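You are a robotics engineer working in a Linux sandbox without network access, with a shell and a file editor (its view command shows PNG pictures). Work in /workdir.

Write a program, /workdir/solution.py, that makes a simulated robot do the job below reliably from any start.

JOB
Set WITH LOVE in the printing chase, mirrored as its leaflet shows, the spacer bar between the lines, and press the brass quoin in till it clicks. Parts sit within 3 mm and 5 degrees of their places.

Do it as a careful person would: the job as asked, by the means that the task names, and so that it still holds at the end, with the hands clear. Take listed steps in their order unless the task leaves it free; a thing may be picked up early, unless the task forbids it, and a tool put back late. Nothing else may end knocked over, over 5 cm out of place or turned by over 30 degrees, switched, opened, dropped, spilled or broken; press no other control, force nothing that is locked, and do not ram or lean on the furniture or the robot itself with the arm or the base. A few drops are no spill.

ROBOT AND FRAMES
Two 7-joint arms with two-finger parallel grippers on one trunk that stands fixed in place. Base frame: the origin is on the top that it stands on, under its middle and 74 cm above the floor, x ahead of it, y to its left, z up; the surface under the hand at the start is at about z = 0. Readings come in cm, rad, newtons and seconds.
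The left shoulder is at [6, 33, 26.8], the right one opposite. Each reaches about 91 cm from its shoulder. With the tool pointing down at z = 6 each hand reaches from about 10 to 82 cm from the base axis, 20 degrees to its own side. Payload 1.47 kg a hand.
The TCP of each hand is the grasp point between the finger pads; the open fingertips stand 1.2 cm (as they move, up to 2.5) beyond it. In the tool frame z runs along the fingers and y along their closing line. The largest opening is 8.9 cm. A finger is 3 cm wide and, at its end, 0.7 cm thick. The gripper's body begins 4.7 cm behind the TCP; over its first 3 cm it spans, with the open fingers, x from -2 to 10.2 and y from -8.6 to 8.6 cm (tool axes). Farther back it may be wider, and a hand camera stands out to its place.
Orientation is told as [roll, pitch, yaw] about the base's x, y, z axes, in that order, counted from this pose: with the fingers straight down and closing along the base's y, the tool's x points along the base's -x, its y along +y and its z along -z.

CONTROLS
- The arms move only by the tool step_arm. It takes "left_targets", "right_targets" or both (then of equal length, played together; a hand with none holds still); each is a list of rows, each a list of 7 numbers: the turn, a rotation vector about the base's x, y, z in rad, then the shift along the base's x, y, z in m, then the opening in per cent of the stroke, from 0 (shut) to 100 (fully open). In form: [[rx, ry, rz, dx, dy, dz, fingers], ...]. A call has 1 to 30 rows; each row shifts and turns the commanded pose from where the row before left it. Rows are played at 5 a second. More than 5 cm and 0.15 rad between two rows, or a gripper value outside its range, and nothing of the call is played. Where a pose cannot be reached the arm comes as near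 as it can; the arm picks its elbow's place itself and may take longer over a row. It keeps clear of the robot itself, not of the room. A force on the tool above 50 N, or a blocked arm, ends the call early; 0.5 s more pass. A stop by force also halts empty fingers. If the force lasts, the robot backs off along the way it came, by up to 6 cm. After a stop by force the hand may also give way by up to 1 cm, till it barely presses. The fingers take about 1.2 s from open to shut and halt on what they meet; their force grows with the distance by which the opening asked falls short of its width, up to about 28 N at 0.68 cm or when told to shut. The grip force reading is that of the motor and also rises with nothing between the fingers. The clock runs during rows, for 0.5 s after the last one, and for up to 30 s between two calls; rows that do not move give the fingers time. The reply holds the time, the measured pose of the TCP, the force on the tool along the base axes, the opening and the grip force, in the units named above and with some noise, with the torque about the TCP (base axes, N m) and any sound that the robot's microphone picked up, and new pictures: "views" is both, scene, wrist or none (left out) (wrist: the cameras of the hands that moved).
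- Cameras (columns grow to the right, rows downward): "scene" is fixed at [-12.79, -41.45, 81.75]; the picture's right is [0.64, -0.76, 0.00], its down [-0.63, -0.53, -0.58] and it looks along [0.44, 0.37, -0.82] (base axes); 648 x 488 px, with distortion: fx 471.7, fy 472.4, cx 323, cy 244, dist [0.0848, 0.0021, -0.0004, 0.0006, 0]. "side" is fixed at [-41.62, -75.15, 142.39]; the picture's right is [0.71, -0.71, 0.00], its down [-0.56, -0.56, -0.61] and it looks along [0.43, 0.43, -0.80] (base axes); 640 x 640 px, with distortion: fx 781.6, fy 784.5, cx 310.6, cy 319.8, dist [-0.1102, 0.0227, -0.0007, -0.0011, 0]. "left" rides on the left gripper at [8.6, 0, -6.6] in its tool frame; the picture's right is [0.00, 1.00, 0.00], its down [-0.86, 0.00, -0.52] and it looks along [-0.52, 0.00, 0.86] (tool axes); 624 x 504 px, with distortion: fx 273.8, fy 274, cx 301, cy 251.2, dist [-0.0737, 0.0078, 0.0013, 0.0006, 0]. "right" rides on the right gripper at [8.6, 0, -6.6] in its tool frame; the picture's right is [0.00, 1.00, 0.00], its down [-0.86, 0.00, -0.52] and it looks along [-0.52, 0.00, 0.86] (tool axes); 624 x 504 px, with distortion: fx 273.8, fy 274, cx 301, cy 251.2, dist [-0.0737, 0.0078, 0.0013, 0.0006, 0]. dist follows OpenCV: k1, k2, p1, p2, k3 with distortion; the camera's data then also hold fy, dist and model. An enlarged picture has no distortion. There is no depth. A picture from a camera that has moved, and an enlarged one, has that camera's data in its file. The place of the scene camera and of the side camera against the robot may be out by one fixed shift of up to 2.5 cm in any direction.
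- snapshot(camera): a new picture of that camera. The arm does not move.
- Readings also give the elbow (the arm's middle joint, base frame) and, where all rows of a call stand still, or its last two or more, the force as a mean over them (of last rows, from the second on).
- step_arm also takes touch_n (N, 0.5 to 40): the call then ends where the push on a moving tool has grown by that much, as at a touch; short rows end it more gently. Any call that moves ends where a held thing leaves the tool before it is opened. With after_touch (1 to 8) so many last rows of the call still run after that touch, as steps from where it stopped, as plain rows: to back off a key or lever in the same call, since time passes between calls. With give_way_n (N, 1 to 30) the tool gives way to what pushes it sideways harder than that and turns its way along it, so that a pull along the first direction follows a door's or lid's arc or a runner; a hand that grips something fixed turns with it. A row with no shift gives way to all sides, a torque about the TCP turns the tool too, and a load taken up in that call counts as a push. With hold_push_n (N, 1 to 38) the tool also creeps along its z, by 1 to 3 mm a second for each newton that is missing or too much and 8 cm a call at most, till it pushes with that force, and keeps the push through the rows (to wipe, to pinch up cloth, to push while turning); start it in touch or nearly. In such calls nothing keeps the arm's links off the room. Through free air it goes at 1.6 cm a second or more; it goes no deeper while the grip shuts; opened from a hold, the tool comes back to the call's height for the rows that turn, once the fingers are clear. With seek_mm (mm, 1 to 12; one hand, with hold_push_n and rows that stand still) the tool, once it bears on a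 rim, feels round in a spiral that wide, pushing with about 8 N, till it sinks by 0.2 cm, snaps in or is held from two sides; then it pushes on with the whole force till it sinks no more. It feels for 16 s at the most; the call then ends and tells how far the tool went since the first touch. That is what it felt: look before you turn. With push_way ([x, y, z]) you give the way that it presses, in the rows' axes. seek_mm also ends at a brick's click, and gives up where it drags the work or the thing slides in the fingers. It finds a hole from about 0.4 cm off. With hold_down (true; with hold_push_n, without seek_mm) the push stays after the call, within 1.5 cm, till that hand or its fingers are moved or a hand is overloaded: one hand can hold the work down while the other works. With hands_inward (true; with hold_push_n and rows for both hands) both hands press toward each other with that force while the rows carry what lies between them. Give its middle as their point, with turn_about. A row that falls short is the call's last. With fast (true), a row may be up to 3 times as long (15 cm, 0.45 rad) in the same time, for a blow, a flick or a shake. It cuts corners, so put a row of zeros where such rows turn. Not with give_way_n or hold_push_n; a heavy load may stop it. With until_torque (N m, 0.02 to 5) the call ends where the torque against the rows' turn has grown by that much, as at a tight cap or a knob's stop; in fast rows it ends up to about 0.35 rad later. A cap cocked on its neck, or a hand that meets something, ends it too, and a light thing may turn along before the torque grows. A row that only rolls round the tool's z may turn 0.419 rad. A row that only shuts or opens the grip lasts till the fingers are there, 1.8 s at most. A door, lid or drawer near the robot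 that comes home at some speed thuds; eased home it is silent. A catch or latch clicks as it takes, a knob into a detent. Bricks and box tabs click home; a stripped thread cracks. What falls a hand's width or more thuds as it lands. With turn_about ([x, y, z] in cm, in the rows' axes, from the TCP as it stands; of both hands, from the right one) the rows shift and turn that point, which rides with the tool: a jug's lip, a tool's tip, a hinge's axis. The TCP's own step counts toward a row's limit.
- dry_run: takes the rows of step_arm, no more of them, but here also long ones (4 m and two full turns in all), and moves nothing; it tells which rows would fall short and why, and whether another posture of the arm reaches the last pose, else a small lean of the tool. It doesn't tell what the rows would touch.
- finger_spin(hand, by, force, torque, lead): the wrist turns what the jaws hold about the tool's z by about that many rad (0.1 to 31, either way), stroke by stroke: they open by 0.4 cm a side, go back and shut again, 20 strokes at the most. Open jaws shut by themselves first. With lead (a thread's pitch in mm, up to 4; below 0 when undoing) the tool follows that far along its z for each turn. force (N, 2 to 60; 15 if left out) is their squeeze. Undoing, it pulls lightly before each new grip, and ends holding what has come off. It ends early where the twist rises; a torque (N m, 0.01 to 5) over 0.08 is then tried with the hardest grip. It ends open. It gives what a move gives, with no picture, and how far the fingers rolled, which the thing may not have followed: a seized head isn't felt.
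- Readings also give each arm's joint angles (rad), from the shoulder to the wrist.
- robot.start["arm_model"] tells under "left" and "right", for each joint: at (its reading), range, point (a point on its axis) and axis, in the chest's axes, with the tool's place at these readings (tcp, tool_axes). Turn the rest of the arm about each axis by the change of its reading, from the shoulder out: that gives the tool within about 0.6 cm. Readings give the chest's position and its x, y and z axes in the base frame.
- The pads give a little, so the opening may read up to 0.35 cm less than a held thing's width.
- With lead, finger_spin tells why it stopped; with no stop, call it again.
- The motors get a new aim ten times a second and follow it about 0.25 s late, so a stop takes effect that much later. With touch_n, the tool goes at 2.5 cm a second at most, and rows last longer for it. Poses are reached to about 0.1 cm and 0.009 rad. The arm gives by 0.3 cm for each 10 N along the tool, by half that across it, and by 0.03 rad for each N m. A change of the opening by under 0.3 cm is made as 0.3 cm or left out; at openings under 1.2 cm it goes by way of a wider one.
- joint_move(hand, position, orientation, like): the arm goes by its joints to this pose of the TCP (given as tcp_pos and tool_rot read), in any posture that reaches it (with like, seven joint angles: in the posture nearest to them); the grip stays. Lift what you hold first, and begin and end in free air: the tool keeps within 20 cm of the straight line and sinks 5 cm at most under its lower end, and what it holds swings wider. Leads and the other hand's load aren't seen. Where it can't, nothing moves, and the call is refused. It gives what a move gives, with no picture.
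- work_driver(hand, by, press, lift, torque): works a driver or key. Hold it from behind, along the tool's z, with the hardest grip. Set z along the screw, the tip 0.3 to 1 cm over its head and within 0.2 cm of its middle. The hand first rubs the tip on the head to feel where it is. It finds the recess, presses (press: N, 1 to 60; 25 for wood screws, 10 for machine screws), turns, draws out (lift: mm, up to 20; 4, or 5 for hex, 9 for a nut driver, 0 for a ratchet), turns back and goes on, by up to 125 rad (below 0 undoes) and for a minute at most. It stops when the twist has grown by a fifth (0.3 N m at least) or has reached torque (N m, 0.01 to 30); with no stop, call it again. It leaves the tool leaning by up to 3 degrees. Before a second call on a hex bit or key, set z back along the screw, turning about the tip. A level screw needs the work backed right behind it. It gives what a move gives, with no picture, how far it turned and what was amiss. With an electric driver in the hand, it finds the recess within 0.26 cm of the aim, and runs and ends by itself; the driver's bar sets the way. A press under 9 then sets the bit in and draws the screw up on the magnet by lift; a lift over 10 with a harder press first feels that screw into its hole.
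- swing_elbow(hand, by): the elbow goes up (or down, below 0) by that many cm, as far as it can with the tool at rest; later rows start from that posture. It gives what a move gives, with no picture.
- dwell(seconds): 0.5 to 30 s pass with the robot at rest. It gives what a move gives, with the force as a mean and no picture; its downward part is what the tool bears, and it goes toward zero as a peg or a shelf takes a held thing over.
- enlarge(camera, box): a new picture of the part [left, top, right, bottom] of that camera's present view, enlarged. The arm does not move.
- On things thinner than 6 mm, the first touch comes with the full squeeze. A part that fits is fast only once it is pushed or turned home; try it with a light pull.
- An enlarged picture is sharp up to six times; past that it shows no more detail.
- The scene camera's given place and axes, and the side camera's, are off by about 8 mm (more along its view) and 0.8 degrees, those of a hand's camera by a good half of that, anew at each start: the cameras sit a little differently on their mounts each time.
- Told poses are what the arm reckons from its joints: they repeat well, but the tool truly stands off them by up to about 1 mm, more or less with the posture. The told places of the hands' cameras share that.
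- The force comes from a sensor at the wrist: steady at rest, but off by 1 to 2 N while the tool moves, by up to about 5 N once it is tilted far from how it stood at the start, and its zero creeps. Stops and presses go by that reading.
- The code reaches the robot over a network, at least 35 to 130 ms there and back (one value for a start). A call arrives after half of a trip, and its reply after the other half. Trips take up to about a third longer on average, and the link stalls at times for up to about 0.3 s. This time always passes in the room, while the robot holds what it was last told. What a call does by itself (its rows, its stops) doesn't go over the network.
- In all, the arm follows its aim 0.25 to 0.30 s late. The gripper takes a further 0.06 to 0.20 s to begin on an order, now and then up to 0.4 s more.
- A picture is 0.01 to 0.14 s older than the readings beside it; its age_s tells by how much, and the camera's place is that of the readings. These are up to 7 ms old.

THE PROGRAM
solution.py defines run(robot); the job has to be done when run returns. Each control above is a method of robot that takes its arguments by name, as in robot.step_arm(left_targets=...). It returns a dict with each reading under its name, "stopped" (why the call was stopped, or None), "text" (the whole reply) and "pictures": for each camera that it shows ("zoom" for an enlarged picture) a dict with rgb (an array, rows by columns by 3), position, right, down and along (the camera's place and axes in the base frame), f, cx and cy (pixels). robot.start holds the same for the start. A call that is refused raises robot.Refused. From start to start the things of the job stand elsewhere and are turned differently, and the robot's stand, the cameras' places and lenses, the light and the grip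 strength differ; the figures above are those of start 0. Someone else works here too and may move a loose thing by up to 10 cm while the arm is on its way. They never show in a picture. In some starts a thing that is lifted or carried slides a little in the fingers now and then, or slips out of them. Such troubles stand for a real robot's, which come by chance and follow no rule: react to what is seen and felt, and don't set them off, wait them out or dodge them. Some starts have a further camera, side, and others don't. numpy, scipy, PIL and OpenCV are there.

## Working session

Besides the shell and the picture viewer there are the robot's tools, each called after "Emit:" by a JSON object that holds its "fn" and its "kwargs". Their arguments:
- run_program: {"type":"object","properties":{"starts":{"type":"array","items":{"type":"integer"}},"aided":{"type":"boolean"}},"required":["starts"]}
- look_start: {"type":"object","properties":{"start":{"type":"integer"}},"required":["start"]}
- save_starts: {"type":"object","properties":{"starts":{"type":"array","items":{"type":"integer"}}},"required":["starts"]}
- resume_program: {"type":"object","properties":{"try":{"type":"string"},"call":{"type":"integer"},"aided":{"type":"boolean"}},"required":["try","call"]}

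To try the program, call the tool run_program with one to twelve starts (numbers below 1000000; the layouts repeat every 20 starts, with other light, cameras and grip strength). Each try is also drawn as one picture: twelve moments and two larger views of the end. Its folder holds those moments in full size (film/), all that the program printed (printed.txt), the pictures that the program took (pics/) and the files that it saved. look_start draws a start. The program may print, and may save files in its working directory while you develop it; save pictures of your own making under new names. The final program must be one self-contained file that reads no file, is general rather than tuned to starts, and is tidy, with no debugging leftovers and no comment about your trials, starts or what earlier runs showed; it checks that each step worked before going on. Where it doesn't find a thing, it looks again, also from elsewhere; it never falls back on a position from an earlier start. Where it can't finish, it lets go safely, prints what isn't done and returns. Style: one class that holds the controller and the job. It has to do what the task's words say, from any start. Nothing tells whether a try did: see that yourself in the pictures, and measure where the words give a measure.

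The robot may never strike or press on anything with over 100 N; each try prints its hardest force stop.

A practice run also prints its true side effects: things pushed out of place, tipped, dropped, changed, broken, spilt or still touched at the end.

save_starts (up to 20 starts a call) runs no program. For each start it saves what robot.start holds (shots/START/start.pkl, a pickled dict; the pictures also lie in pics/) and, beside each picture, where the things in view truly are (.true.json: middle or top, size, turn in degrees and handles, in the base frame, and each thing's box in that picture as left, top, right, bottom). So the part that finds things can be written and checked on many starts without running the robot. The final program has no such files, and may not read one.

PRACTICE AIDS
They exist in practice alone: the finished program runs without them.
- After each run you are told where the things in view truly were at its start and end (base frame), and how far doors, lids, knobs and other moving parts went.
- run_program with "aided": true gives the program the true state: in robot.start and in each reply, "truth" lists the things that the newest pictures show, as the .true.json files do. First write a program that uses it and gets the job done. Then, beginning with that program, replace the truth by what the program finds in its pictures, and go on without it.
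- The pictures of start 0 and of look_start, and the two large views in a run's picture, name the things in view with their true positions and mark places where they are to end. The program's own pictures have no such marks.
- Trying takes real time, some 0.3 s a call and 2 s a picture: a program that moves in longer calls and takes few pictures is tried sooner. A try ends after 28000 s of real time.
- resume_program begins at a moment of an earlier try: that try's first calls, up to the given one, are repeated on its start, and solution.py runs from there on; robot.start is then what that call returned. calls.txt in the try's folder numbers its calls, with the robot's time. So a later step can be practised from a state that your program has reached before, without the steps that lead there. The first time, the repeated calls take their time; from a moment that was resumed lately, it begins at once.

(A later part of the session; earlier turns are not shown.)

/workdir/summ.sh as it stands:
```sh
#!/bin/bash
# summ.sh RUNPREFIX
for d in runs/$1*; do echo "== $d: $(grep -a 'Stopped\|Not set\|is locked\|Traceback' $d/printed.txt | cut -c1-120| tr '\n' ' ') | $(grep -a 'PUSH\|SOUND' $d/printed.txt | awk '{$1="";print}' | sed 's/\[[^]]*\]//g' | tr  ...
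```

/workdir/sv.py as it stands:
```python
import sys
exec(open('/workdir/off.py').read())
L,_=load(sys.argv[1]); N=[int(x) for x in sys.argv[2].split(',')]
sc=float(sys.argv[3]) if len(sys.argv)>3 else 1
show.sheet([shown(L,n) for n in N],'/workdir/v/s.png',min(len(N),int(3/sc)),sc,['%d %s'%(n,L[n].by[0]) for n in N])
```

Emit:
{"fn": "run_program", "kwargs": {"starts": [424,421,423,426], "aided": true}}

```text
start 424: the program ran to its end; ended at 1192 s after 1087 calls; force stops 0; side effects: none; picture: runs/016_start424/film.png
truly, at the start (base frame, cm): wooden w letter middle [33.8, 28.2, 1.8], turned -57.0 degrees; wooden i letter middle [47.9, 3.8, 1.2], turned 136.0 degrees; wooden t letter middle [45.2, -21.6, 1.5], turned 137.0 degrees; wooden h letter middle [38.7, 40.9, 1.2], turned 63.0 degrees; wooden l letter middle [13.8, -24.5, 1.2], turned 107.0 degrees; wooden o letter middle [18.8, 21.8, 1.5], turned -171.0 degrees; wooden v letter middle [22.8, -9.9, 1.8], turned 1.0 degrees; wooden e letter middle [45.8, 11.2, 1.5], turned -59.0 degrees; brown spacer bar middle [40.0, -19.0, 1.3], turned -90.0 degrees; brass spring quoin middle [41.7, 24.0, 1.3], turned -167.0 degrees; greeting leaflet middle [61.5, -0.1, 13.3], turned -90.0 degrees; type project board middle [32.0, 3.0, 0.3], turned -90.0 degrees; iron printing chase middle [30.0, 3.0, 1.5], turned -90.0 degrees; wooden u letter middle [25.0, -19.3, 1.8], turned -88.0 degrees; wooden y letter middle [25.0, 32.1, 1.8], turned -89.0 degrees
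truly, at the end (base frame, cm): wooden w letter middle [32.5, -1.2, 2.5], turned -90.0 degrees; wooden i letter middle [32.5, 1.5, 2.5], turned 90.0 degrees; wooden t letter middle [32.5, 3.5, 2.5], turned -90.0 degrees; wooden h letter middle [32.4, 6.2, 2.5], turned -90.0 degrees; wooden l letter middle [27.7, -2.0, 2.5], turned -90.0 degrees; wooden o letter middle [27.6, 0.6, 2.5], turned -90.0 degrees; wooden v letter middle [27.6, 3.6, 2.5], turned -90.0 degrees; wooden e letter middle [27.6, 6.4, 2.5], turned -90.0 degrees; brown spacer bar middle [30.1, 2.2, 2.0], turned -90.0 degrees; brass spring quoin middle [30.0, 8.4, 2.3], turned 90.0 degrees; tea towel middle [39.5, -68.6, 1.6], its own corners [[37.0, -61.3, 0.1], [26.7, -70.9, 0.1], [51.2, -73.9, 0.4], [44.3, -57.0, 0.2]], 28% lying open; wooden y letter middle [25.0, 32.1, 1.8], turned -89.0 degrees; sealed card blank case middle [59.0, 76.0, 4.7], turned -93.0 degrees; wooden u letter middle [25.0, -19.3, 1.8], turned -88.0 degrees

start 421: the program ran to its end; ended at 1355 s after 1143 calls; force stops 0; side effects: none; picture: runs/016_start421/film.png
truly, at the start (base frame, cm): wooden w letter middle [39.1, 33.3, 1.8], turned 78.0 degrees; wooden i letter middle [42.7, -4.0, 1.8], turned -90.0 degrees; wooden t letter middle [42.0, -29.2, 1.8], turned -36.0 degrees; wooden h letter middle [33.8, 35.5, 1.8], turned -83.0 degrees; wooden l letter middle [27.3, -28.8, 1.8], turned 159.0 degrees; wooden o letter middle [18.8, 18.1, 1.5], turned 76.0 degrees; wooden v letter middle [19.5, -8.7, 1.7], turned 80.0 degrees; wooden e letter middle [44.6, 20.1, 1.7], turned -121.0 degrees; brown spacer bar middle [40.0, -19.0, 1.3], turned -90.0 degrees; brass spring quoin middle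 [40.0, 25.0, 1.6], turned 0.0 degrees; tea towel middle [39.5, -68.6, 1.6], its own corners [[37.0, -61.3, 0.1], [26.7, -70.9, 0.1], [51.2, -73.9, 0.4], [44.3, -57.1, 0.2]], 28% lying open; iron printing chase middle [30.0, 3.0, 1.5], turned -90.0 degrees; type project board middle [32.0, 3.0, 0.3], turned -90.0 degrees; greeting leaflet middle [60.9, -2.8, 13.3], turned -91.0 degrees; wooden y letter middle [25.0, 32.1, 1.8], turned -89.0 degrees; wooden u letter middle [25.0, -19.3, 1.8], turned -88.0 degrees
truly, at the end (base frame, cm): wooden w letter middle [32.5, -1.2, 2.5], turned -90.0 degrees; wooden i letter middle [32.5, 1.5, 2.5], turned -90.0 degrees; wooden t letter middle [32.5, 3.5, 2.5], turned -90.0 degrees; wooden h letter middle [32.5, 6.2, 2.5], turned 90.0 degrees; wooden l letter middle [27.6, -2.1, 2.5], turned -90.0 degrees; wooden o letter middle [27.7, 0.6, 2.5], turned 90.0 degrees; wooden v letter middle [27.7, 3.6, 2.5], turned -90.0 degrees; wooden e letter middle [27.7, 6.3, 2.5], turned -90.0 degrees; brown spacer bar middle [30.1, 2.2, 2.0], turned -90.0 degrees; brass spring quoin middle [30.0, 8.4, 2.3], turned -90.0 degrees; tea towel middle [39.5, -68.6, 1.6], its own corners [[37.0, -61.3, 0.1], [26.7, -70.9, 0.1], [51.2, -73.9, 0.4], [44.3, -57.1, 0.2]], 28% lying open; wooden y letter middle [25.0, 32.1, 1.8], turned -89.0 degrees; sealed card blank case middle [59.0, 76.0, 4.7], turned -93.0 degrees; wooden u letter middle [25.0, -19.3, 1.8], turned -88.0 degrees

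start 423: the program ran to its end; ended at 1369 s after 1172 calls; force stops 0; side effects: none; picture: runs/016_start423/film.png
truly, at the start (base frame, cm): wooden w letter middle [34.8, 34.3, 1.8], turned 66.0 degrees; wooden i letter middle [43.6, -8.1, 1.8], turned 150.0 degrees; wooden t letter middle [19.5, -5.5, 1.7], turned -163.0 degrees; wooden h letter middle [21.7, 22.8, 1.8], turned -11.0 degrees; wooden l letter middle [13.0, -20.7, 1.2], turned -93.0 degrees; wooden o letter middle [19.5, 8.6, 1.7], turned -176.0 degrees; wooden v letter middle [32.3, -29.3, 1.8], turned 176.0 degrees; wooden e letter middle [43.1, 14.0, 1.8], turned -175.0 degrees; brown spacer bar middle [40.0, -19.0, 1.3], turned -90.0 degrees; brass spring quoin middle [40.0, 25.0, 1.6], turned 0.0 degrees; greeting leaflet middle [58.1, -1.4, 13.3], turned -91.0 degrees; iron printing chase middle [30.0, 3.0, 1.5], turned -90.0 degrees; type project board middle [32.0, 3.0, 0.3], turned -90.0 degrees; wooden u letter middle [25.0, -19.3, 1.8], turned -88.0 degrees; wooden y letter middle [25.0, 32.1, 1.8], turned -89.0 degrees
truly, at the end (base frame, cm): wooden w letter middle [32.5, -1.2, 2.5], turned -90.0 degrees; wooden i letter middle [32.5, 1.5, 2.5], turned 90.0 degrees; wooden t letter middle [32.5, 3.5, 2.5], turned -90.0 degrees; wooden h letter middle [32.5, 6.3, 2.5], turned 90.0 degrees; wooden l letter middle [27.7, -2.0, 2.5], turned -90.0 degrees; wooden o letter middle [27.5, 1.6, 3.4], turned 173.0 degrees; wooden v letter middle [32.3, -29.3, 1.8], turned 176.0 degrees; wooden e letter middle [43.1, 14.0, 1.8], turned -175.0 degrees; brown spacer bar middle [30.1, 2.3, 2.0], turned -90.0 degrees; brass spring quoin middle [40.0, 25.0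, 1.6], turned 0.0 degrees; tea towel middle [39.5, -68.6, 1.6], its own corners [[37.0, -61.3, 0.1], [26.7, -70.9, 0.1], [51.2, -73.9, 0.4], [44.3, -57.0, 0.2]], 28% lying open; wooden y letter middle [25.0, 32.1, 1.8], turned -89.0 degrees; sealed card blank case middle [59.0, 76.0, 4.7], turned -93.0 degrees; wooden u letter middle [25.0, -19.3, 1.8], turned -88.0 degrees

start 426: the program ran to its end; ended at 778 s after 620 calls; force stops 0; side effects: none; picture: runs/016_start426/film.png
truly, at the start (base frame, cm): wooden w letter middle [34.3, 34.8, 1.8], turned 155.0 degrees; wooden i letter middle [38.8, -4.2, 1.8], turned 23.0 degrees; wooden t letter middle [30.3, -6.4, 1.8], turned -149.0 degrees; wooden h letter middle [31.4, 25.9, 1.8], turned -128.0 degrees; wooden l letter middle [20.2, -23.2, 1.8], turned -69.0 degrees; wooden o letter middle [16.9, 21.1, 1.2], turned -82.0 degrees; wooden v letter middle [31.7, -14.2, 1.8], turned -58.0 degrees; wooden e letter middle [38.1, 20.4, 1.8], turned 17.0 degrees; brown spacer bar middle [40.0, -14.0, 1.3], turned -90.0 degrees; brass spring quoin middle [40.0, 30.0, 1.6], turned 0.0 degrees; iron printing chase middle [30.0, 8.0, 1.5], turned -90.0 degrees; greeting leaflet middle [59.0, 17.8, 13.3], turned -86.0 degrees; wooden u letter middle [25.0, -14.3, 1.8], turned -88.0 degrees; type project board middle [32.0, 8.0, 0.3], turned -90.0 degrees; wooden y letter middle [25.0, 37.1, 1.8], turned -89.0 degrees
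truly, at the end (base frame, cm): wooden w letter middle [32.5, 3.8, 2.5], turned -90.0 degrees; wooden i letter middle [32.5, 6.6, 2.5], turned 90.0 degrees; wooden t letter middle [32.5, 8.6, 2.5], turned -90.0 degrees; wooden h letter middle [32.5, 11.3, 2.5], turned 90.0 degrees; wooden l letter middle [27.7, 3.0, 2.5], turned -90.0 degrees; wooden o letter middle [27.6, 8.8, 3.4], turned 56.0 degrees; wooden v letter middle [31.7, -14.2, 1.8], turned -58.0 degrees; wooden e letter middle [38.1, 20.4, 1.8], turned 17.0 degrees; brown spacer bar middle [30.1, 7.3, 2.0], turned -90.0 degrees; brass spring quoin middle [40.0, 30.0, 1.6], turned 0.0 degrees; tea towel middle [39.5, -63.6, 1.6], its own corners [[37.0, -56.3, 0.1], [26.7, -65.9, 0.1], [51.2, -68.9, 0.4], [44.3, -52.0, 0.2]], 28% lying open; wooden y letter middle [24.9, 37.2, 1.8], turned -89.0 degrees; sealed card blank case middle [59.0, 81.0, 4.7], turned -93.0 degrees
```

```bash
cd /workdir && ./summ.sh 016 && grep -a -n "DROP" runs/016_start423/printed.txt runs/016_start426/printed.txt
```

```text
== runs/016_start421: WITH LOVE is set and the quoin is locked.  |  PUSH 15   snap;
   adv: W I T T T H H spacer spacer spacer spacer L O O O O O O V V V V E E E quoin quoin quoin quoin quoin quoin quoin   set_in False: 0 overlook: 2 lost: 4 left: 1
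== runs/016_start423: Stopped: the O was not found. Not set: O, V, E, quoin - the quoin is not locked.  | 
   adv: W I T T T T H H I I I T T H H spacer spacer I I I I I I T H spacer spacer L L O O   set_in False: 1 overlook: 1 lost: 7 left: 0
== runs/016_start424: WITH LOVE is set and the quoin is locked.  |  PUSH 15   snap;
   adv: W I T T H H spacer spacer I I spacer spacer L L O O O V V V V E E E quoin quoin quoin quoin quoin   set_in False: 0 overlook: 2 lost: 0 left: 1
== runs/016_start426: Traceback (most recent call last):  | 
   adv: W I T T T T T T H H spacer spacer spacer spacer L O O O   set_in False: 0 overlook: 1 lost: 0 left: 1
runs/016_start423/printed.txt:62: 225.3   DROP T [ 3.45 -0.24  8.6 ]
runs/016_start423/printed.txt:120: 411.3   DROP H [-4.65 -3.78  8.6 ]
runs/016_start423/printed.txt:253: 749.3   DROP spacer [-4.25  1.3   8.6 ]
runs/016_start423/printed.txt:456:1223.0   DROP O [ 5.9  -2.43  8.6 ]
runs/016_start426/printed.txt:60: 222.2   DROP T [-1.86 -2.65  8.6 ]
runs/016_start426/printed.txt:133: 473.9   DROP H [-4.1  -2.85  8.6 ]
runs/016_start426/printed.txt:164: 543.9   DROP spacer [ 3.55 -3.31  8.6 ]
runs/016_start426/printed.txt:268: 747.5   DROP O [ 0.38 -0.31  8.6 ]
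```

```bash
cd /workdir && sed -n '268,$p' runs/016_start426/printed.txt | cut -c1-170 | head -50; echo; sed -n '456,$p' runs/016_start423/printed.txt | cut -c1-150 | grep -av "move True\| park " | head -40
```

```text
 747.5   DROP O [ 0.38 -0.31  8.6 ]
 747.5   held #213 False None open 2.2
 747.5  advance O
 747.5   survey [29.75  4.38  0.  ] 26 16
 751.6    chase #214 True [29.97  8.09 -0.01] yaw -90.0 tilt 0.2
 751.6    recheck #215 W off [-0.04 -0.01  0.01  0.19 -0.05 -0.03]
 751.6    recheck #216 I off [-0.07 -0.01  0.01  0.19 -0.05  0.03]
 751.6    recheck #217 T off [-0.08 -0.    0.01  0.19 -0.05  0.23]
 751.6    recheck #218 H off [-0.08 -0.    0.01  0.19 -0.05 -0.06]
 751.6    recheck #219 spacer off [ 0.03  0.04  0.    0.19 -0.05 -0.07]
 751.6    recheck #220 L off [-0.02  0.04 -0.    0.19 -0.05  0.04]
 751.6    note #222 <Y? [28.07  8.78  2.61] yaw -127.6 tilt 80.3> share 0.87
 751.6   inspect <Y? [28.07  8.78  2.61] yaw -127.6 tilt 80.3>
 765.4    note #223 <O [27.61  8.83  3.31] yaw -124.3 tilt 58.9> share 0.98
 765.4   DRY l rows 8 turn 3.0 at [27.03 10.07 10.79] 4: the arm would meet the robot's body; short by 0.4 cm and  | other
 765.4   DRY l rows 23 turn 6.0 at [27.04 17.88  8.6 ] 10: the arm would meet the robot's body; short by 2.4 cm and | other
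 765.4   DRY l rows 23 turn 6.0 at [27.04 17.88  8.6 ] 10: the arm would meet the robot's body; short by 2.4 cm and | other
 765.4   DRY l rows 23 turn 6.0 at [27.04 17.88  8.6 ] 10: the arm would meet the robot's body; short by 2.4 cm and | other
 765.4   DRY l rows 23 turn 6.0 at [27.04 17.88  8.6 ] 10: the arm would meet the robot's body; short by 2.4 cm and | other
 765.4   DRY l rows 23 turn 5.3 at [29.13 18.73  8.6 ] 10: the arm would meet the robot's body; short by 1.4 cm and | other
 765.4   DRY l rows 23 turn 5.3 at [29.13 18.73  8.6 ] 10: the arm would meet the robot's body; short by 1.4 cm and | other
 765.4   DRY l rows 23 turn 5.3 at [29.13 18.73  8.6 ] 10: the arm would meet the robot's body; short by 1.4 cm and | other
 765.4   DRY l rows 23 turn 5.3 at [29.13 18.73  8.6 ] 10: the arm would meet the robot's body; short by 1.4 cm and | other
 765.4   DRY l rows 24 turn 7.5 at [24.29 23.78  4.6 ] 23: the arm would meet the robot's body; short by 3.0 cm and | other
 765.4   DRY l rows 24 turn 7.5 at [23.83 24.23  4.6 ] 23: the arm would meet the robot's body; short by 3.9 cm and | other
 765.4   park left
Traceback (most recent call last):
  File "solution.py", line 1712, in run
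    try: _run(robot)
         ~~~~^^^^^^^
  File "solution.py", line 1630, in run
    Typesetter(robot).run()
    ~~~~~~~~~~~~~~~~~~~~~^^
  File "solution.py", line 1616, in run
    self.work()
    ~~~~~~~~~^^
  File "solution.py", line 1610, in work
    self.advance(name)
    ~~~~~~~~~~~~^^^^^^
  File "solution.py", line 1662, in w
    try: r=fn(self,*a,**k)
           ~~^^^^^^^^^^^^^
  File "solution.py", line 1576, in advance
    taken = part and self.pick(part, may_set=not blocker)
                     ~~~~~~~~~^^^^^^^^^^^^^^^^^^^^^^^^^^^
  File "solution.py", line 1371, in pick
    hand, option, target = self.plan(part, may_set)
                           ~~~~~~~~~^^^^^^^^^^^^^^^
  File "solution.py", line 1662, in w
    try: r=fn(self,*a,**k)

1223.0   DROP O [ 5.9  -2.43  8.6 ]
1223.0   held #348 False None open 2.21
1223.0  advance O
1223.0   survey [27.77 -6.12  0.  ] 26 16
1236.5    chase #349 True [30.04  3.03 -0.04] yaw -90.1 tilt 0.2
1236.5    recheck #351 W off [-0.    0.02  0.    0.17  0.08 -0.32]
1236.5    recheck #352 I off [0.02 0.02 0.01 0.17 0.08 0.03]
1236.5    recheck #353 T off [0.02 0.01 0.01 0.18 0.14 0.16]
1236.5    recheck #354 H off [-0.02  0.02  0.01  0.17  0.07 -0.08]
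1236.5    recheck #355 spacer off [-0.09  0.01 -0.    0.24  0.06  0.05]
1236.5    recheck #356 L off [-0.01  0.06 -0.01  0.17  0.08  0.23]
1236.5    note #358 <W? [27.61  1.68  2.87] yaw -12.4 tilt 90.0> share 1.00
1236.5   survey [30.    2.99  0.  ] 35 28 0.00
1249.4    chase #359 True [30.04  3.07 -0.06] yaw -89.9 tilt 0.2
1249.4    recheck #363 W off [-0.01 -0.01  0.01  0.24  0.03  0.06]
1249.4    recheck #364 I off [-0.   -0.01  0.01  0.24  0.03  0.04]
1249.4    recheck #365 T off [ 0.   -0.01  0.01  0.24  0.03  0.01]
1249.4    recheck #366 H off [-0.04 -0.01  0.01  0.24  0.03 -0.03]
1249.4    recheck #367 spacer off [-0.06  0.02 -0.    0.24  0.03  0.13]
1249.4    recheck #368 L off [-0.03  0.03 -0.01  0.24  0.03  0.17]
1249.4    recheck #369 W off [ -2.83  -5.38   0.44 -72.03 -63.57  63.35]
1249.4   survey [30.02 22.99  0.  ] 35 28 0.00
1255.3    chase #371 True [30.07  3.01  0.  ] yaw -90.0 tilt 0.1
1255.3    recheck #375 W off [-0.01 -0.01  0.01  0.24  0.03  0.06]
1255.3    recheck #376 I off [-0.   -0.01  0.01  0.24  0.03  0.04]
1255.3    recheck #377 T off [-0.   -0.    0.    0.03  0.06  0.21]
1255.3    recheck #378 H off [-0.04 -0.01  0.    0.03  0.06  0.03]
1255.3    recheck #379 spacer off [-0.09  0.04 -0.    0.03  0.06  0.08]
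1255.3    recheck #380 L off [-0.03  0.03 -0.01  0.24  0.03  0.17]
1255.3    recheck #381 W off [ -2.83  -5.38   0.44 -72.03 -63.57  63.35]
1255.3   survey [30.04 42.99  0.  ] 35 28 0.00
1260.8   survey [ 29.98 -17.01   0.  ] 35 28 0.00
1270.7    chase #386 True [30.05  3.03 -0.06] yaw -90.1 tilt 0.2
1270.7    recheck #389 W off [ 0.    0.02 -0.    0.13  0.1  -0.11]
1270.7    recheck #390 I off [ 0.03  0.02  0.    0.13  0.1  -0.04]
1270.7    recheck #391 T off [ 0.04  0.01  0.01  0.13  0.1  -0.04]
1270.7    recheck #392 H off [-0.04 -0.01  0.    0.03  0.06  0.03]
1270.7    recheck #393 spacer off [-0.06  0.03 -0.    0.13  0.1   0.16]
1270.7    recheck #394 L off [-0.01  0.06 -0.01  0.13  0.1  -0.05]
1270.7    recheck #395 W off [ -2.9   -5.72   0.45 -77.11 -63.64  73.49]
```

```bash
cd /workdir && cat src/c_parts.py
```

```text
# ---------------------------------------------------------------- the parts

WOOD, INK, BROWN, BRASS = 1, 2, 3, 4
# Redness and yellowness against the board's green; material 0 is the background.
TINTS = np.array([(0.0, 0.0, 0), (0.1, 0.0, 0), (0.24, 0.27, WOOD), (0.05, 0.24, WOOD), (0.2, -0.3, INK),
                  (0.45, 0.16, BROWN), (0.2, 0.65, BRASS)], np.float32)
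RELIEF = 0.25
BEVEL = 0.012
LINE_PITCH = 0.4


def arc(half_width, half_height, y, start, end):
    angles = np.radians(np.linspace(start, end, abs(end - start) // 15 + 1))
    return list(zip(half_width * np.cos(angles), y + half_height * np.sin(angles)))


def mirrored(half):
    return half + [(-x, y) for x, y in half[::-1] if x > 1e-6]


def make_shape(size, material, outline=None):
    """A block; a letter has its glyph raised on top of it."""
    half = np.array(size) / 2
    shape = Record(half=half, low=-half, high=half, material=material, outline=None, anchor=np.zeros(3))
    if outline:
        shape.outline, shape.high = np.array(outline), half - RELIEF * Z
        shape.stencil = np.zeros((250, 250), np.uint8)
        paint(shape.stencil, (shape.outline + 2.5) * 50 - 0.5, 1)
        shape.anchor = np.r_[(np.argwhere(shape.stencil).mean(0)[::-1] + 0.5) / 50 - 2.5, half[2] - RELIEF / 2]
    return shape


def make_letter(width, outline):
    return make_shape((width, 3.23, 2.33), WOOD, outline)


SHAPES = {
    "W": make_letter(4.02, mirrored([(0, 0.37), (0.5, -1.465), (1.08, -1.465), (1.86, 1.465), (1.29, 1.465),
                                    (0.78, -0.42), (0.29, 1.465)])),
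    "I": make_letter(1.41, mirrored([(0.275, -1.465), (0.275, 1.465)])),
    "T": make_letter(2.66, mirrored([(0.275, -1.465), (0.275, 0.92), (1.19, 0.92), (1.19, 1.465)])),
    "H": make_letter(2.77, mirrored([(0.69, -0.275), (0.69, -1.465), (1.24, -1.465), (1.24, 1.465), (0.69, 1.465),
                                     (0.69, 0.275)])),
    "L": make_letter(2.31, [(-1.02, -1.465), (1.02, -1.465), (1.02, 1.465), (0.47, 1.465), (0.47, -0.92), (-1.02, -0.92)]),
    "O": make_letter(3.06, arc(1.39, 1.465, 0, 0, 360) + arc(0.84, 0.92, 0, 360, 0)),
    "V": make_letter(2.97, mirrored([(0.3, -1.465), (1.34, 1.465), (0.76, 1.465), (0, -0.68)])),
    "E": make_letter(2.52, [(-1.11, -1.465), (1.11, -1.465), (1.11, 1.465), (-1.11, 1.465), (-1.11, 0.92), (0.56, 0.92),
                           (0.56, 0.275), (-0.8, 0.275), (-0.8, -0.275), (0.56, -0.275), (0.56, -0.92), (-1.11, -0.92)]),
    "U": make_letter(2.87, mirrored(arc(1.29, 1.215, -0.25, -90, 0) + [(1.29, 1.465), (0.74, 1.465)]
                                    + arc(0.73, 0.655, -0.25, 0, -90))),
    "Y": make_letter(3.19, mirrored([(0.275, -1.465), (0.275, -0.09), (1.46, 1.465), (0.79, 1.465), (0, 0.44)])),
    "spacer": make_shape((10.82, 1.6, 1.4), BROWN),
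    "quoin": make_shape((1.36, 7.86, 2.0), BRASS),
}
LETTERS = [name for name, shape in SHAPES.items() if shape.outline is not None]
RESTS = [turn(np.pi / 2 * np.array(axis)) for axis in ((0, 0, 0), X, -X, Y, -Y, 2 * Y)]
LOOSE = np.array([1.0, 1.0, 0.6, 0.3, 0.3, 0.3])
SEATED = np.array([1.0, 1.0, 1e-3, 1e-4, 1e-4, 0.3])


def block(part, margin=0.0):
    return part.pose, SHAPES[part.name].half + margin


def materials(rgb, white):
    """Each pixel's material, and the warmth of its colour."""
    tint = tints(np.float32(rgb) * np.float32(90 / white))
    nearest = np.argmin([cv2.magnitude(tint[..., 0] - red, tint[..., 1] - yellow) for red, yellow, _ in TINTS], axis=0)
    return np.uint8(TINTS[:, 2])[nearest], tint @ np.float32([0.5, 1.0])


def as_shown(shape, labels):
    """Dull or glaring brass has the colour of wood, and deep wood that of brass."""
    return labels if shape.material == BROWN else np.where((labels == WOOD) | (labels == BRASS), shape.material, labels)


def appearance(shape, poses, eye, rays):
    """The material that each ray meets first, for each of these poses of a part."""
    axes = np.float32(poses[:, :3, :3].swapaxes(1, 2))
    origins = axes @ np.float32(eye - poses[:, :3, 3])[..., None]
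    steps = axes @ np.float32(rays.T) + np.float32(1e-7)
    one, other = ((np.float32(limit)[:, None] - origins) / steps for limit in (shape.low, shape.high))
    enter = np.minimum(one, other).max(1)
    enter[enter > np.maximum(one, other).min(1)] = np.inf
    shown = np.uint8(np.isfinite(enter)) * np.uint8(shape.material)
    if shape.outline is not None:
        for height in np.float32(shape.half[2] - RELIEF * np.array([0.0, 0.45, 0.9])):
            length = (height - origins[:, 2]) / steps[:, 2]
            cells = np.clip((origins[:, :2] + length[:, None] * steps[:, :2] + 2.5) * 50, 0, 249).astype(np.int16)
            shown[(shape.stencil[cells[:, 1], cells[:, 0]] > 0) & (length < enter)] = INK
    return shown


def patch(view, free, point, radius, step):
    """Rays step apart through a disc round a point, with the material seen; -1 where it is hidden."""
    eye = view.pose[:3, 3]
    across = unit(np.cross(point - eye, view.pose[:3, 1]))
    ticks = np.arange(-radius, radius + step / 2, step)
    grid = np.array(np.meshgrid(ticks, ticks)).reshape(2, -1).T
    targets = point + grid[np.hypot(*grid.T) <= radius] @ [across, unit(np.cross(point - eye, across))]
    columns, rows = np.round(project(view, targets)).astype(int).T
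    inside = (rows >= 0) & (rows < free.shape[0]) & (columns >= 0) & (columns < free.shape[1])
    rows, columns = rows * inside, columns * inside
    return unit(targets - eye), np.where(inside & (free[rows, columns] > 0), np.int8(view.labels[rows, columns]), -1)


def gain(shown, seen):
    """How much of the picture a part explains, less what it gets wrong; the glyph counts double."""
    worth = np.where(shown == seen, 1, -1) * np.where((shown == INK) | (seen == INK), 2, 1)
    return (worth * ((shown > 0) & (seen >= 0))).sum(-1)


def areas(view, free, shape, pose, step=0.06):
    """The gain, then in square cm: the part, what shows of it, what of that is right, and the same two for the glyph."""
    rays, seen = patch(view, free, pose[:3, 3], np.linalg.norm(shape.half) + 0.3, step)
    shown, seen = appearance(shape, pose[None], view.pose[:3, 3], rays)[0], as_shown(shape, seen)
    shows = (shown > 0) & (seen >= 0)
    inked, right = shows & ((shown == INK) | (seen == INK)), shows & (shown == seen)
    nearness = (20 / np.linalg.norm(pose[:3, 3] - view.pose[:3, 3])) ** 2
    return np.r_[gain(shown, seen) * nearness, np.sum([shown > 0, shows, right, inked, inked & right], axis=1)] * step ** 2


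def facing(view, pose):
    """The cosine of the angle at which the camera sees a part's top."""
    return unit(view.pose[:3, 3] - pose[:3, 3]) @ pose[:3, 2]


def shows_lines(view, free, pose):
    """Whether the quoin's grip lines show on the face that this pose has for its top."""
    along = np.arange(-2.5, 2.5, 0.05) * LINE_PITCH
    points = np.stack(np.meshgrid([-0.3, 0, 0.3], along, SHAPES["quoin"].half[2]), -1)[:, :, 0]
    pixels = project(view, carry(pose, points))
    light = np.log(sample(np.float32(view.rgb), pixels).mean(1) + 8)
    ripple = np.abs(np.exp(2j * np.pi * along / LINE_PITCH) @ light).max() / len(along)
    return facing(view, pose) > 0.25 and sample(free, pixels).min() > 0.99 and ripple > 0.04


def part_edges(shape, eye):
    """The edges that show from a point in the part's frame: 0 outline, 1 crease, 2 glyph."""
    edges = []
    for axis, signs in product(range(3), product((-1, 1), repeat=2)):
        way, others = np.eye(3)[axis], [k for k in range(3) if k != axis]
        normals = np.eye(3)[others] * np.array(signs)[:, None]
        corner = np.where(normals.sum(0) > 0, shape.high, shape.low) * (1 - way)
        fronts = normals @ unit(eye - corner)
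        if fronts.max() > 0 and not 0 < fronts.min() < 0.2:
            spots = np.arange(shape.low[axis] + 0.25, shape.high[axis] - 0.2, 0.15)
            edges += [(*corner + spot * way - BEVEL * normals.sum(0), *way, *normals.sum(0), fronts.min() > 0)
                      for spot in spots]
    if shape.outline is not None and unit(eye - shape.half * Z)[2] > 0.2:
        flat, ways, outward = along_outline(shape.outline, 0.12, 0.1)
        heights = shape.half[2] - RELIEF * (((eye[:2] - flat) * outward[:, :2]).sum(1) > 0)
        edges += list(np.c_[flat, heights, ways, outward, np.full(len(flat), 2)])
    edges = np.array(edges)
    return edges[:, :3], edges[:, 3:6], edges[:, 6:9], edges[:, 9].astype(int)


def sight_part(view, free, shape, pose, reach):
    """Looks for a part's edges within reach of where this pose has them.

    Gives the sighting, and how many points of the glyph's edge were found and looked for.
    Glare pales the colours, so a step in warmth counts as well as a change of material.
    """
    eye, axes = view.pose[:3, 3], pose[:3, :3].T
    points, ways, outward, kinds = part_edges(shape, carry(inverse(pose), eye))
    world = carry(pose, points)
    flank = unit(np.cross(ways @ axes, world - eye))
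    flank *= np.where((flank * (outward @ axes)).sum(1) < 0, -1, 1)[:, None]
    scale = view.f / np.linalg.norm(eye - pose[:3, 3])
    lag = int(np.clip(0.06 * scale, 2, 5))
    offsets = np.arange(-round(max(reach * scale, 2)) - lag, round(max(reach * scale, 2)) + lag + 1.0)
    labels = as_shown(shape, view.labels)
    layers = np.float32(np.dstack([labels == shape.material, labels == INK, view.warmth, free]))
    cuts, pixels, normals = cross_sections(view, layers, world, ways @ axes, flank, offsets)
    colours = cross_sections(view, np.float32(view.rgb), world, ways @ axes, flank, offsets)[0]
    steep = np.linalg.norm(gaussian_filter1d(colours, 1.0, axis=1, order=1, mode="nearest"), axis=2)[:, lag:-lag]
    body, ink, warmth, shows = np.moveaxis(cuts[:, :-2 * lag], 2, 0)
    body_out, ink_out, warmth_out, shows_out = np.moveaxis(cuts[:, 2 * lag:], 2, 0)
    warmer, cooler = (np.clip(sign * (warmth - warmth_out) / 0.06 - 1.3, 0, 1) for sign in (1, -1))
    gates = [np.maximum(body, warmer * (1 - ink)) * (1 - body_out - ink_out), body * body_out,
             np.maximum(ink, cooler * (1 - body)) * (1 - ink_out)]
    shows = np.minimum(shows, shows_out) > 0.99
    curves = np.sqrt(steep * np.maximum(np.choose(kinds[:, None], gates), 0) * shows)
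    found, strength = peaks(curves * (1 - 0.3 * (offsets[lag:-lag] / offsets[-lag - 1]) ** 2), offsets[lag:-lag])
    good = strength > np.where(kinds == 1, 2.0, 1.4)
    glyph = (kinds == 2) & shows.all(1)
    return (view, points[good], (pixels + found[:, None] * normals)[good], normals[good]), (sum(glyph & good), sum(glyph))


def fit_part(sights, name, pose, spread=LOOSE):
    """Fits a part to some pictures, each with its free pixels, and tells how well that went.

    found: it is there. sure: its glyph or its grip lines show, so its name and its top are known.
    match: how many of its edge points lie on edges.
    """
    shape, prior, misses = SHAPES[name], pose, np.zeros(0)
    for reach in (0.5, 0.35, 0.25, 0.15, 0.08):
        sightings, tallies = zip(*(sight_part(view, free, shape, pose, reach) for view, free in sights))
        if sum(len(sighting[1]) for sighting in sightings) < 12:
            break
        pose, misses = settle(pose, sightings, prior, spread, reach / 2.5)
    traced, glyph = np.sum(tallies, axis=0)
    score, whole, shows, right, inked, inked_right = sum(areas(view, free, shape, pose) for view, free in sights)
    coloured = right > 0.82 * shows and inked_right >= 0.75 * inked - 0.25 * len(sights)
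    found = shows > 0.25 * whole and (coloured or traced > max(30, 0.85 * glyph) and right > 0.4 * shows)
    if name == "spacer":
        sure = True
        score *= 1.04 if abs(pose[2, 2]) > 0.9 else 1.0
    elif name == "quoin":
        sure = any(shows_lines(view, free, pose) for view, free in sights)
        score *= 1.3 if sure else 1.0 - 0.02 * sum(facing(view, pose) > 0.25 for view, _ in sights)
    else:
        sure = inked_right > 0.8 and any(facing(view, pose) > 0.5 for view, _ in sights)
    return Record(name=name, pose=pose, score=score, match=np.sum(np.abs(misses) < 0.03), share=shows / max(whole, 1e-3),
                  found=found, sure=found and sure)


def upward(pose):
    """The axis of a part that points most nearly up, in its own frame."""
    axis = np.abs(pose[2, :3]).argmax()
    return np.eye(3)[axis] * np.sign(pose[2, axis])


def seated(sights, part, level):
    """A part that lies about flat on this level is fitted again as resting there, which is more exact."""
    up, way = upward(part.pose), part.pose[:3, 3] - sights[0][0].pose[:3, 3]
    drop = part.pose[2, 3] - level - np.abs(up) @ SHAPES[part.name].half
    lean = np.cross(part.pose[:3, :3] @ up, Z)
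    if drop > 0.03 * np.linalg.norm(way) or np.linalg.norm(lean) > 0.3:
        return part
    fit = fit_part(sights, part.name, nudged(part.pose, np.r_[-way * drop / way[2], lean]), SEATED)
    as_good = fit.score > 0.9 * part.score if np.linalg.norm(lean) < 0.08 else fit.match > 0.7 * part.match
    return fit if fit.found and as_good else part


def best_fit(sights, options, count=6):
    """Fits the most promising of some (gain, name, pose) and gives the best."""
    options = sorted(options, key=lambda option: -option[0])[:count]
    return max((fit_part(sights, name, pose) for _, name, pose in options), key=lambda part: part.score)


def look_alikes(sights, part):
    """Every (gain, name, pose) that would fill about the same space as this part."""
    size, options = SHAPES[part.name].half, []
    for name, rest, quarter in product(LETTERS if part.name in LETTERS else [part.name], RESTS, range(4)):
        axes = turn(quarter * np.pi / 2 * Z) @ rest
        alike = np.abs(np.abs(axes) @ SHAPES[name].half - size).max() < 0.35
        if alike and (name in LETTERS or axes.diagonal()[size.argmax()] > 0.5):
            pose = part.pose @ frame(axes=axes)
            options.append((sum(areas(view, free, SHAPES[name], pose, 0.1)[0] for view, free in sights), name, pose))
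    return options


def patches(view, mask, new, least):
    """The middle pixel, the place and the radius of each patch of the mask that has least square cm of new pixels."""
    mask = cv2.morphologyEx(np.uint8(mask), cv2.MORPH_CLOSE, np.ones((3, 3), np.uint8))
    count, numbers, stats, middles = cv2.connectedComponentsWithStats(mask)
    for (_, _, width, height, _), pixel, area in zip(stats[1:], middles[1:], np.bincount(numbers[new], minlength=count)[1:]):
        point = on_level(view, pixel, 1.8)
        scale = view.f / carry(inverse(view.pose), point)[2]
        if area > least * scale ** 2:
            yield pixel, point, np.hypot(width, height) / 2 / scale


def guesses(view, free, name, pixel, by_glyph, ground):
    """Likely poses, with their gains, for a part whose middle or glyph shows at this pixel."""
    shape, eye = SHAPES[name], view.pose[:3, 3]
    tilts = [np.eye(3)] + [turn(0.35 * turn(angle * Z) @ X) for angle in np.radians(np.arange(0, 360, 60)) if by_glyph]
    rests = [tilt @ RESTS[0] for tilt in tilts] + RESTS[1:]
    if shape.outline is None:
        rests = [RESTS[0], RESTS[1 if name == "spacer" else 3]]
    yaws = np.arange(0, 360, 15) if shape.outline is not None else np.arange(0, 180, 4)
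    axes = np.array([turn(yaw * Z) @ rest for rest in rests for yaw in np.radians(yaws)])
    anchors = axes @ (shape.anchor * by_glyph)
    heights = ground + np.abs(axes[:, 2]) @ shape.half + anchors[:, 2]
    poses = np.tile(np.eye(4), (len(axes), 1, 1))
    poses[:, :3, :3], poses[:, :3, 3] = axes, on_level(view, pixel, heights[:, None]) - anchors
    rays, seen = patch(view, free, on_level(view, pixel, ground + 1.5), max(3.4, shape.half.max() + 1.2), 0.22)

    def best_of_each(poses):
        gains = gain(appearance(shape, poses, eye, rays), as_shown(shape, seen)).reshape(len(rests), -1)
        return gains.max(1), poses.reshape(len(rests), -1, 4, 4)[np.arange(len(rests)), gains.argmax(1)]

    shifts = [(x, y, 0) for x, y in product((0, -0.4, 0.4, -0.8, 0.8), repeat=2)]
    gains, poses = best_of_each(np.array([shifted(pose, shift) for pose in best_of_each(poses)[1] for shift in shifts]))
    return [(each, name, pose) for each, pose in zip(gains, poses)]
```

```bash
cd /workdir && sed -n '268,$p' runs/016_start426/printed.txt | cut -c1-170 | tail -22 | cut -c1-170; python sv.py 016_start423 358,369 0.6
```

```text
  File "solution.py", line 1610, in work
    self.advance(name)
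    ~~~~~~~~~~~~^^^^^^
  File "solution.py", line 1662, in w
    try: r=fn(self,*a,**k)
           ~~^^^^^^^^^^^^^
  File "solution.py", line 1576, in advance
    taken = part and self.pick(part, may_set=not blocker)
                     ~~~~~~~~~^^^^^^^^^^^^^^^^^^^^^^^^^^^
  File "solution.py", line 1371, in pick
    hand, option, target = self.plan(part, may_set)
                           ~~~~~~~~~^^^^^^^^^^^^^^^
  File "solution.py", line 1662, in w
    try: r=fn(self,*a,**k)
           ~~^^^^^^^^^^^^^
  File "solution.py", line 1338, in plan
    if aims == onward:
       ^^^^^^^^^^^^^^
ValueError: operands could not be broadcast together with shapes (4,4) (2,) 

cpu 85 views 224
                                                                                                                                                                          
```

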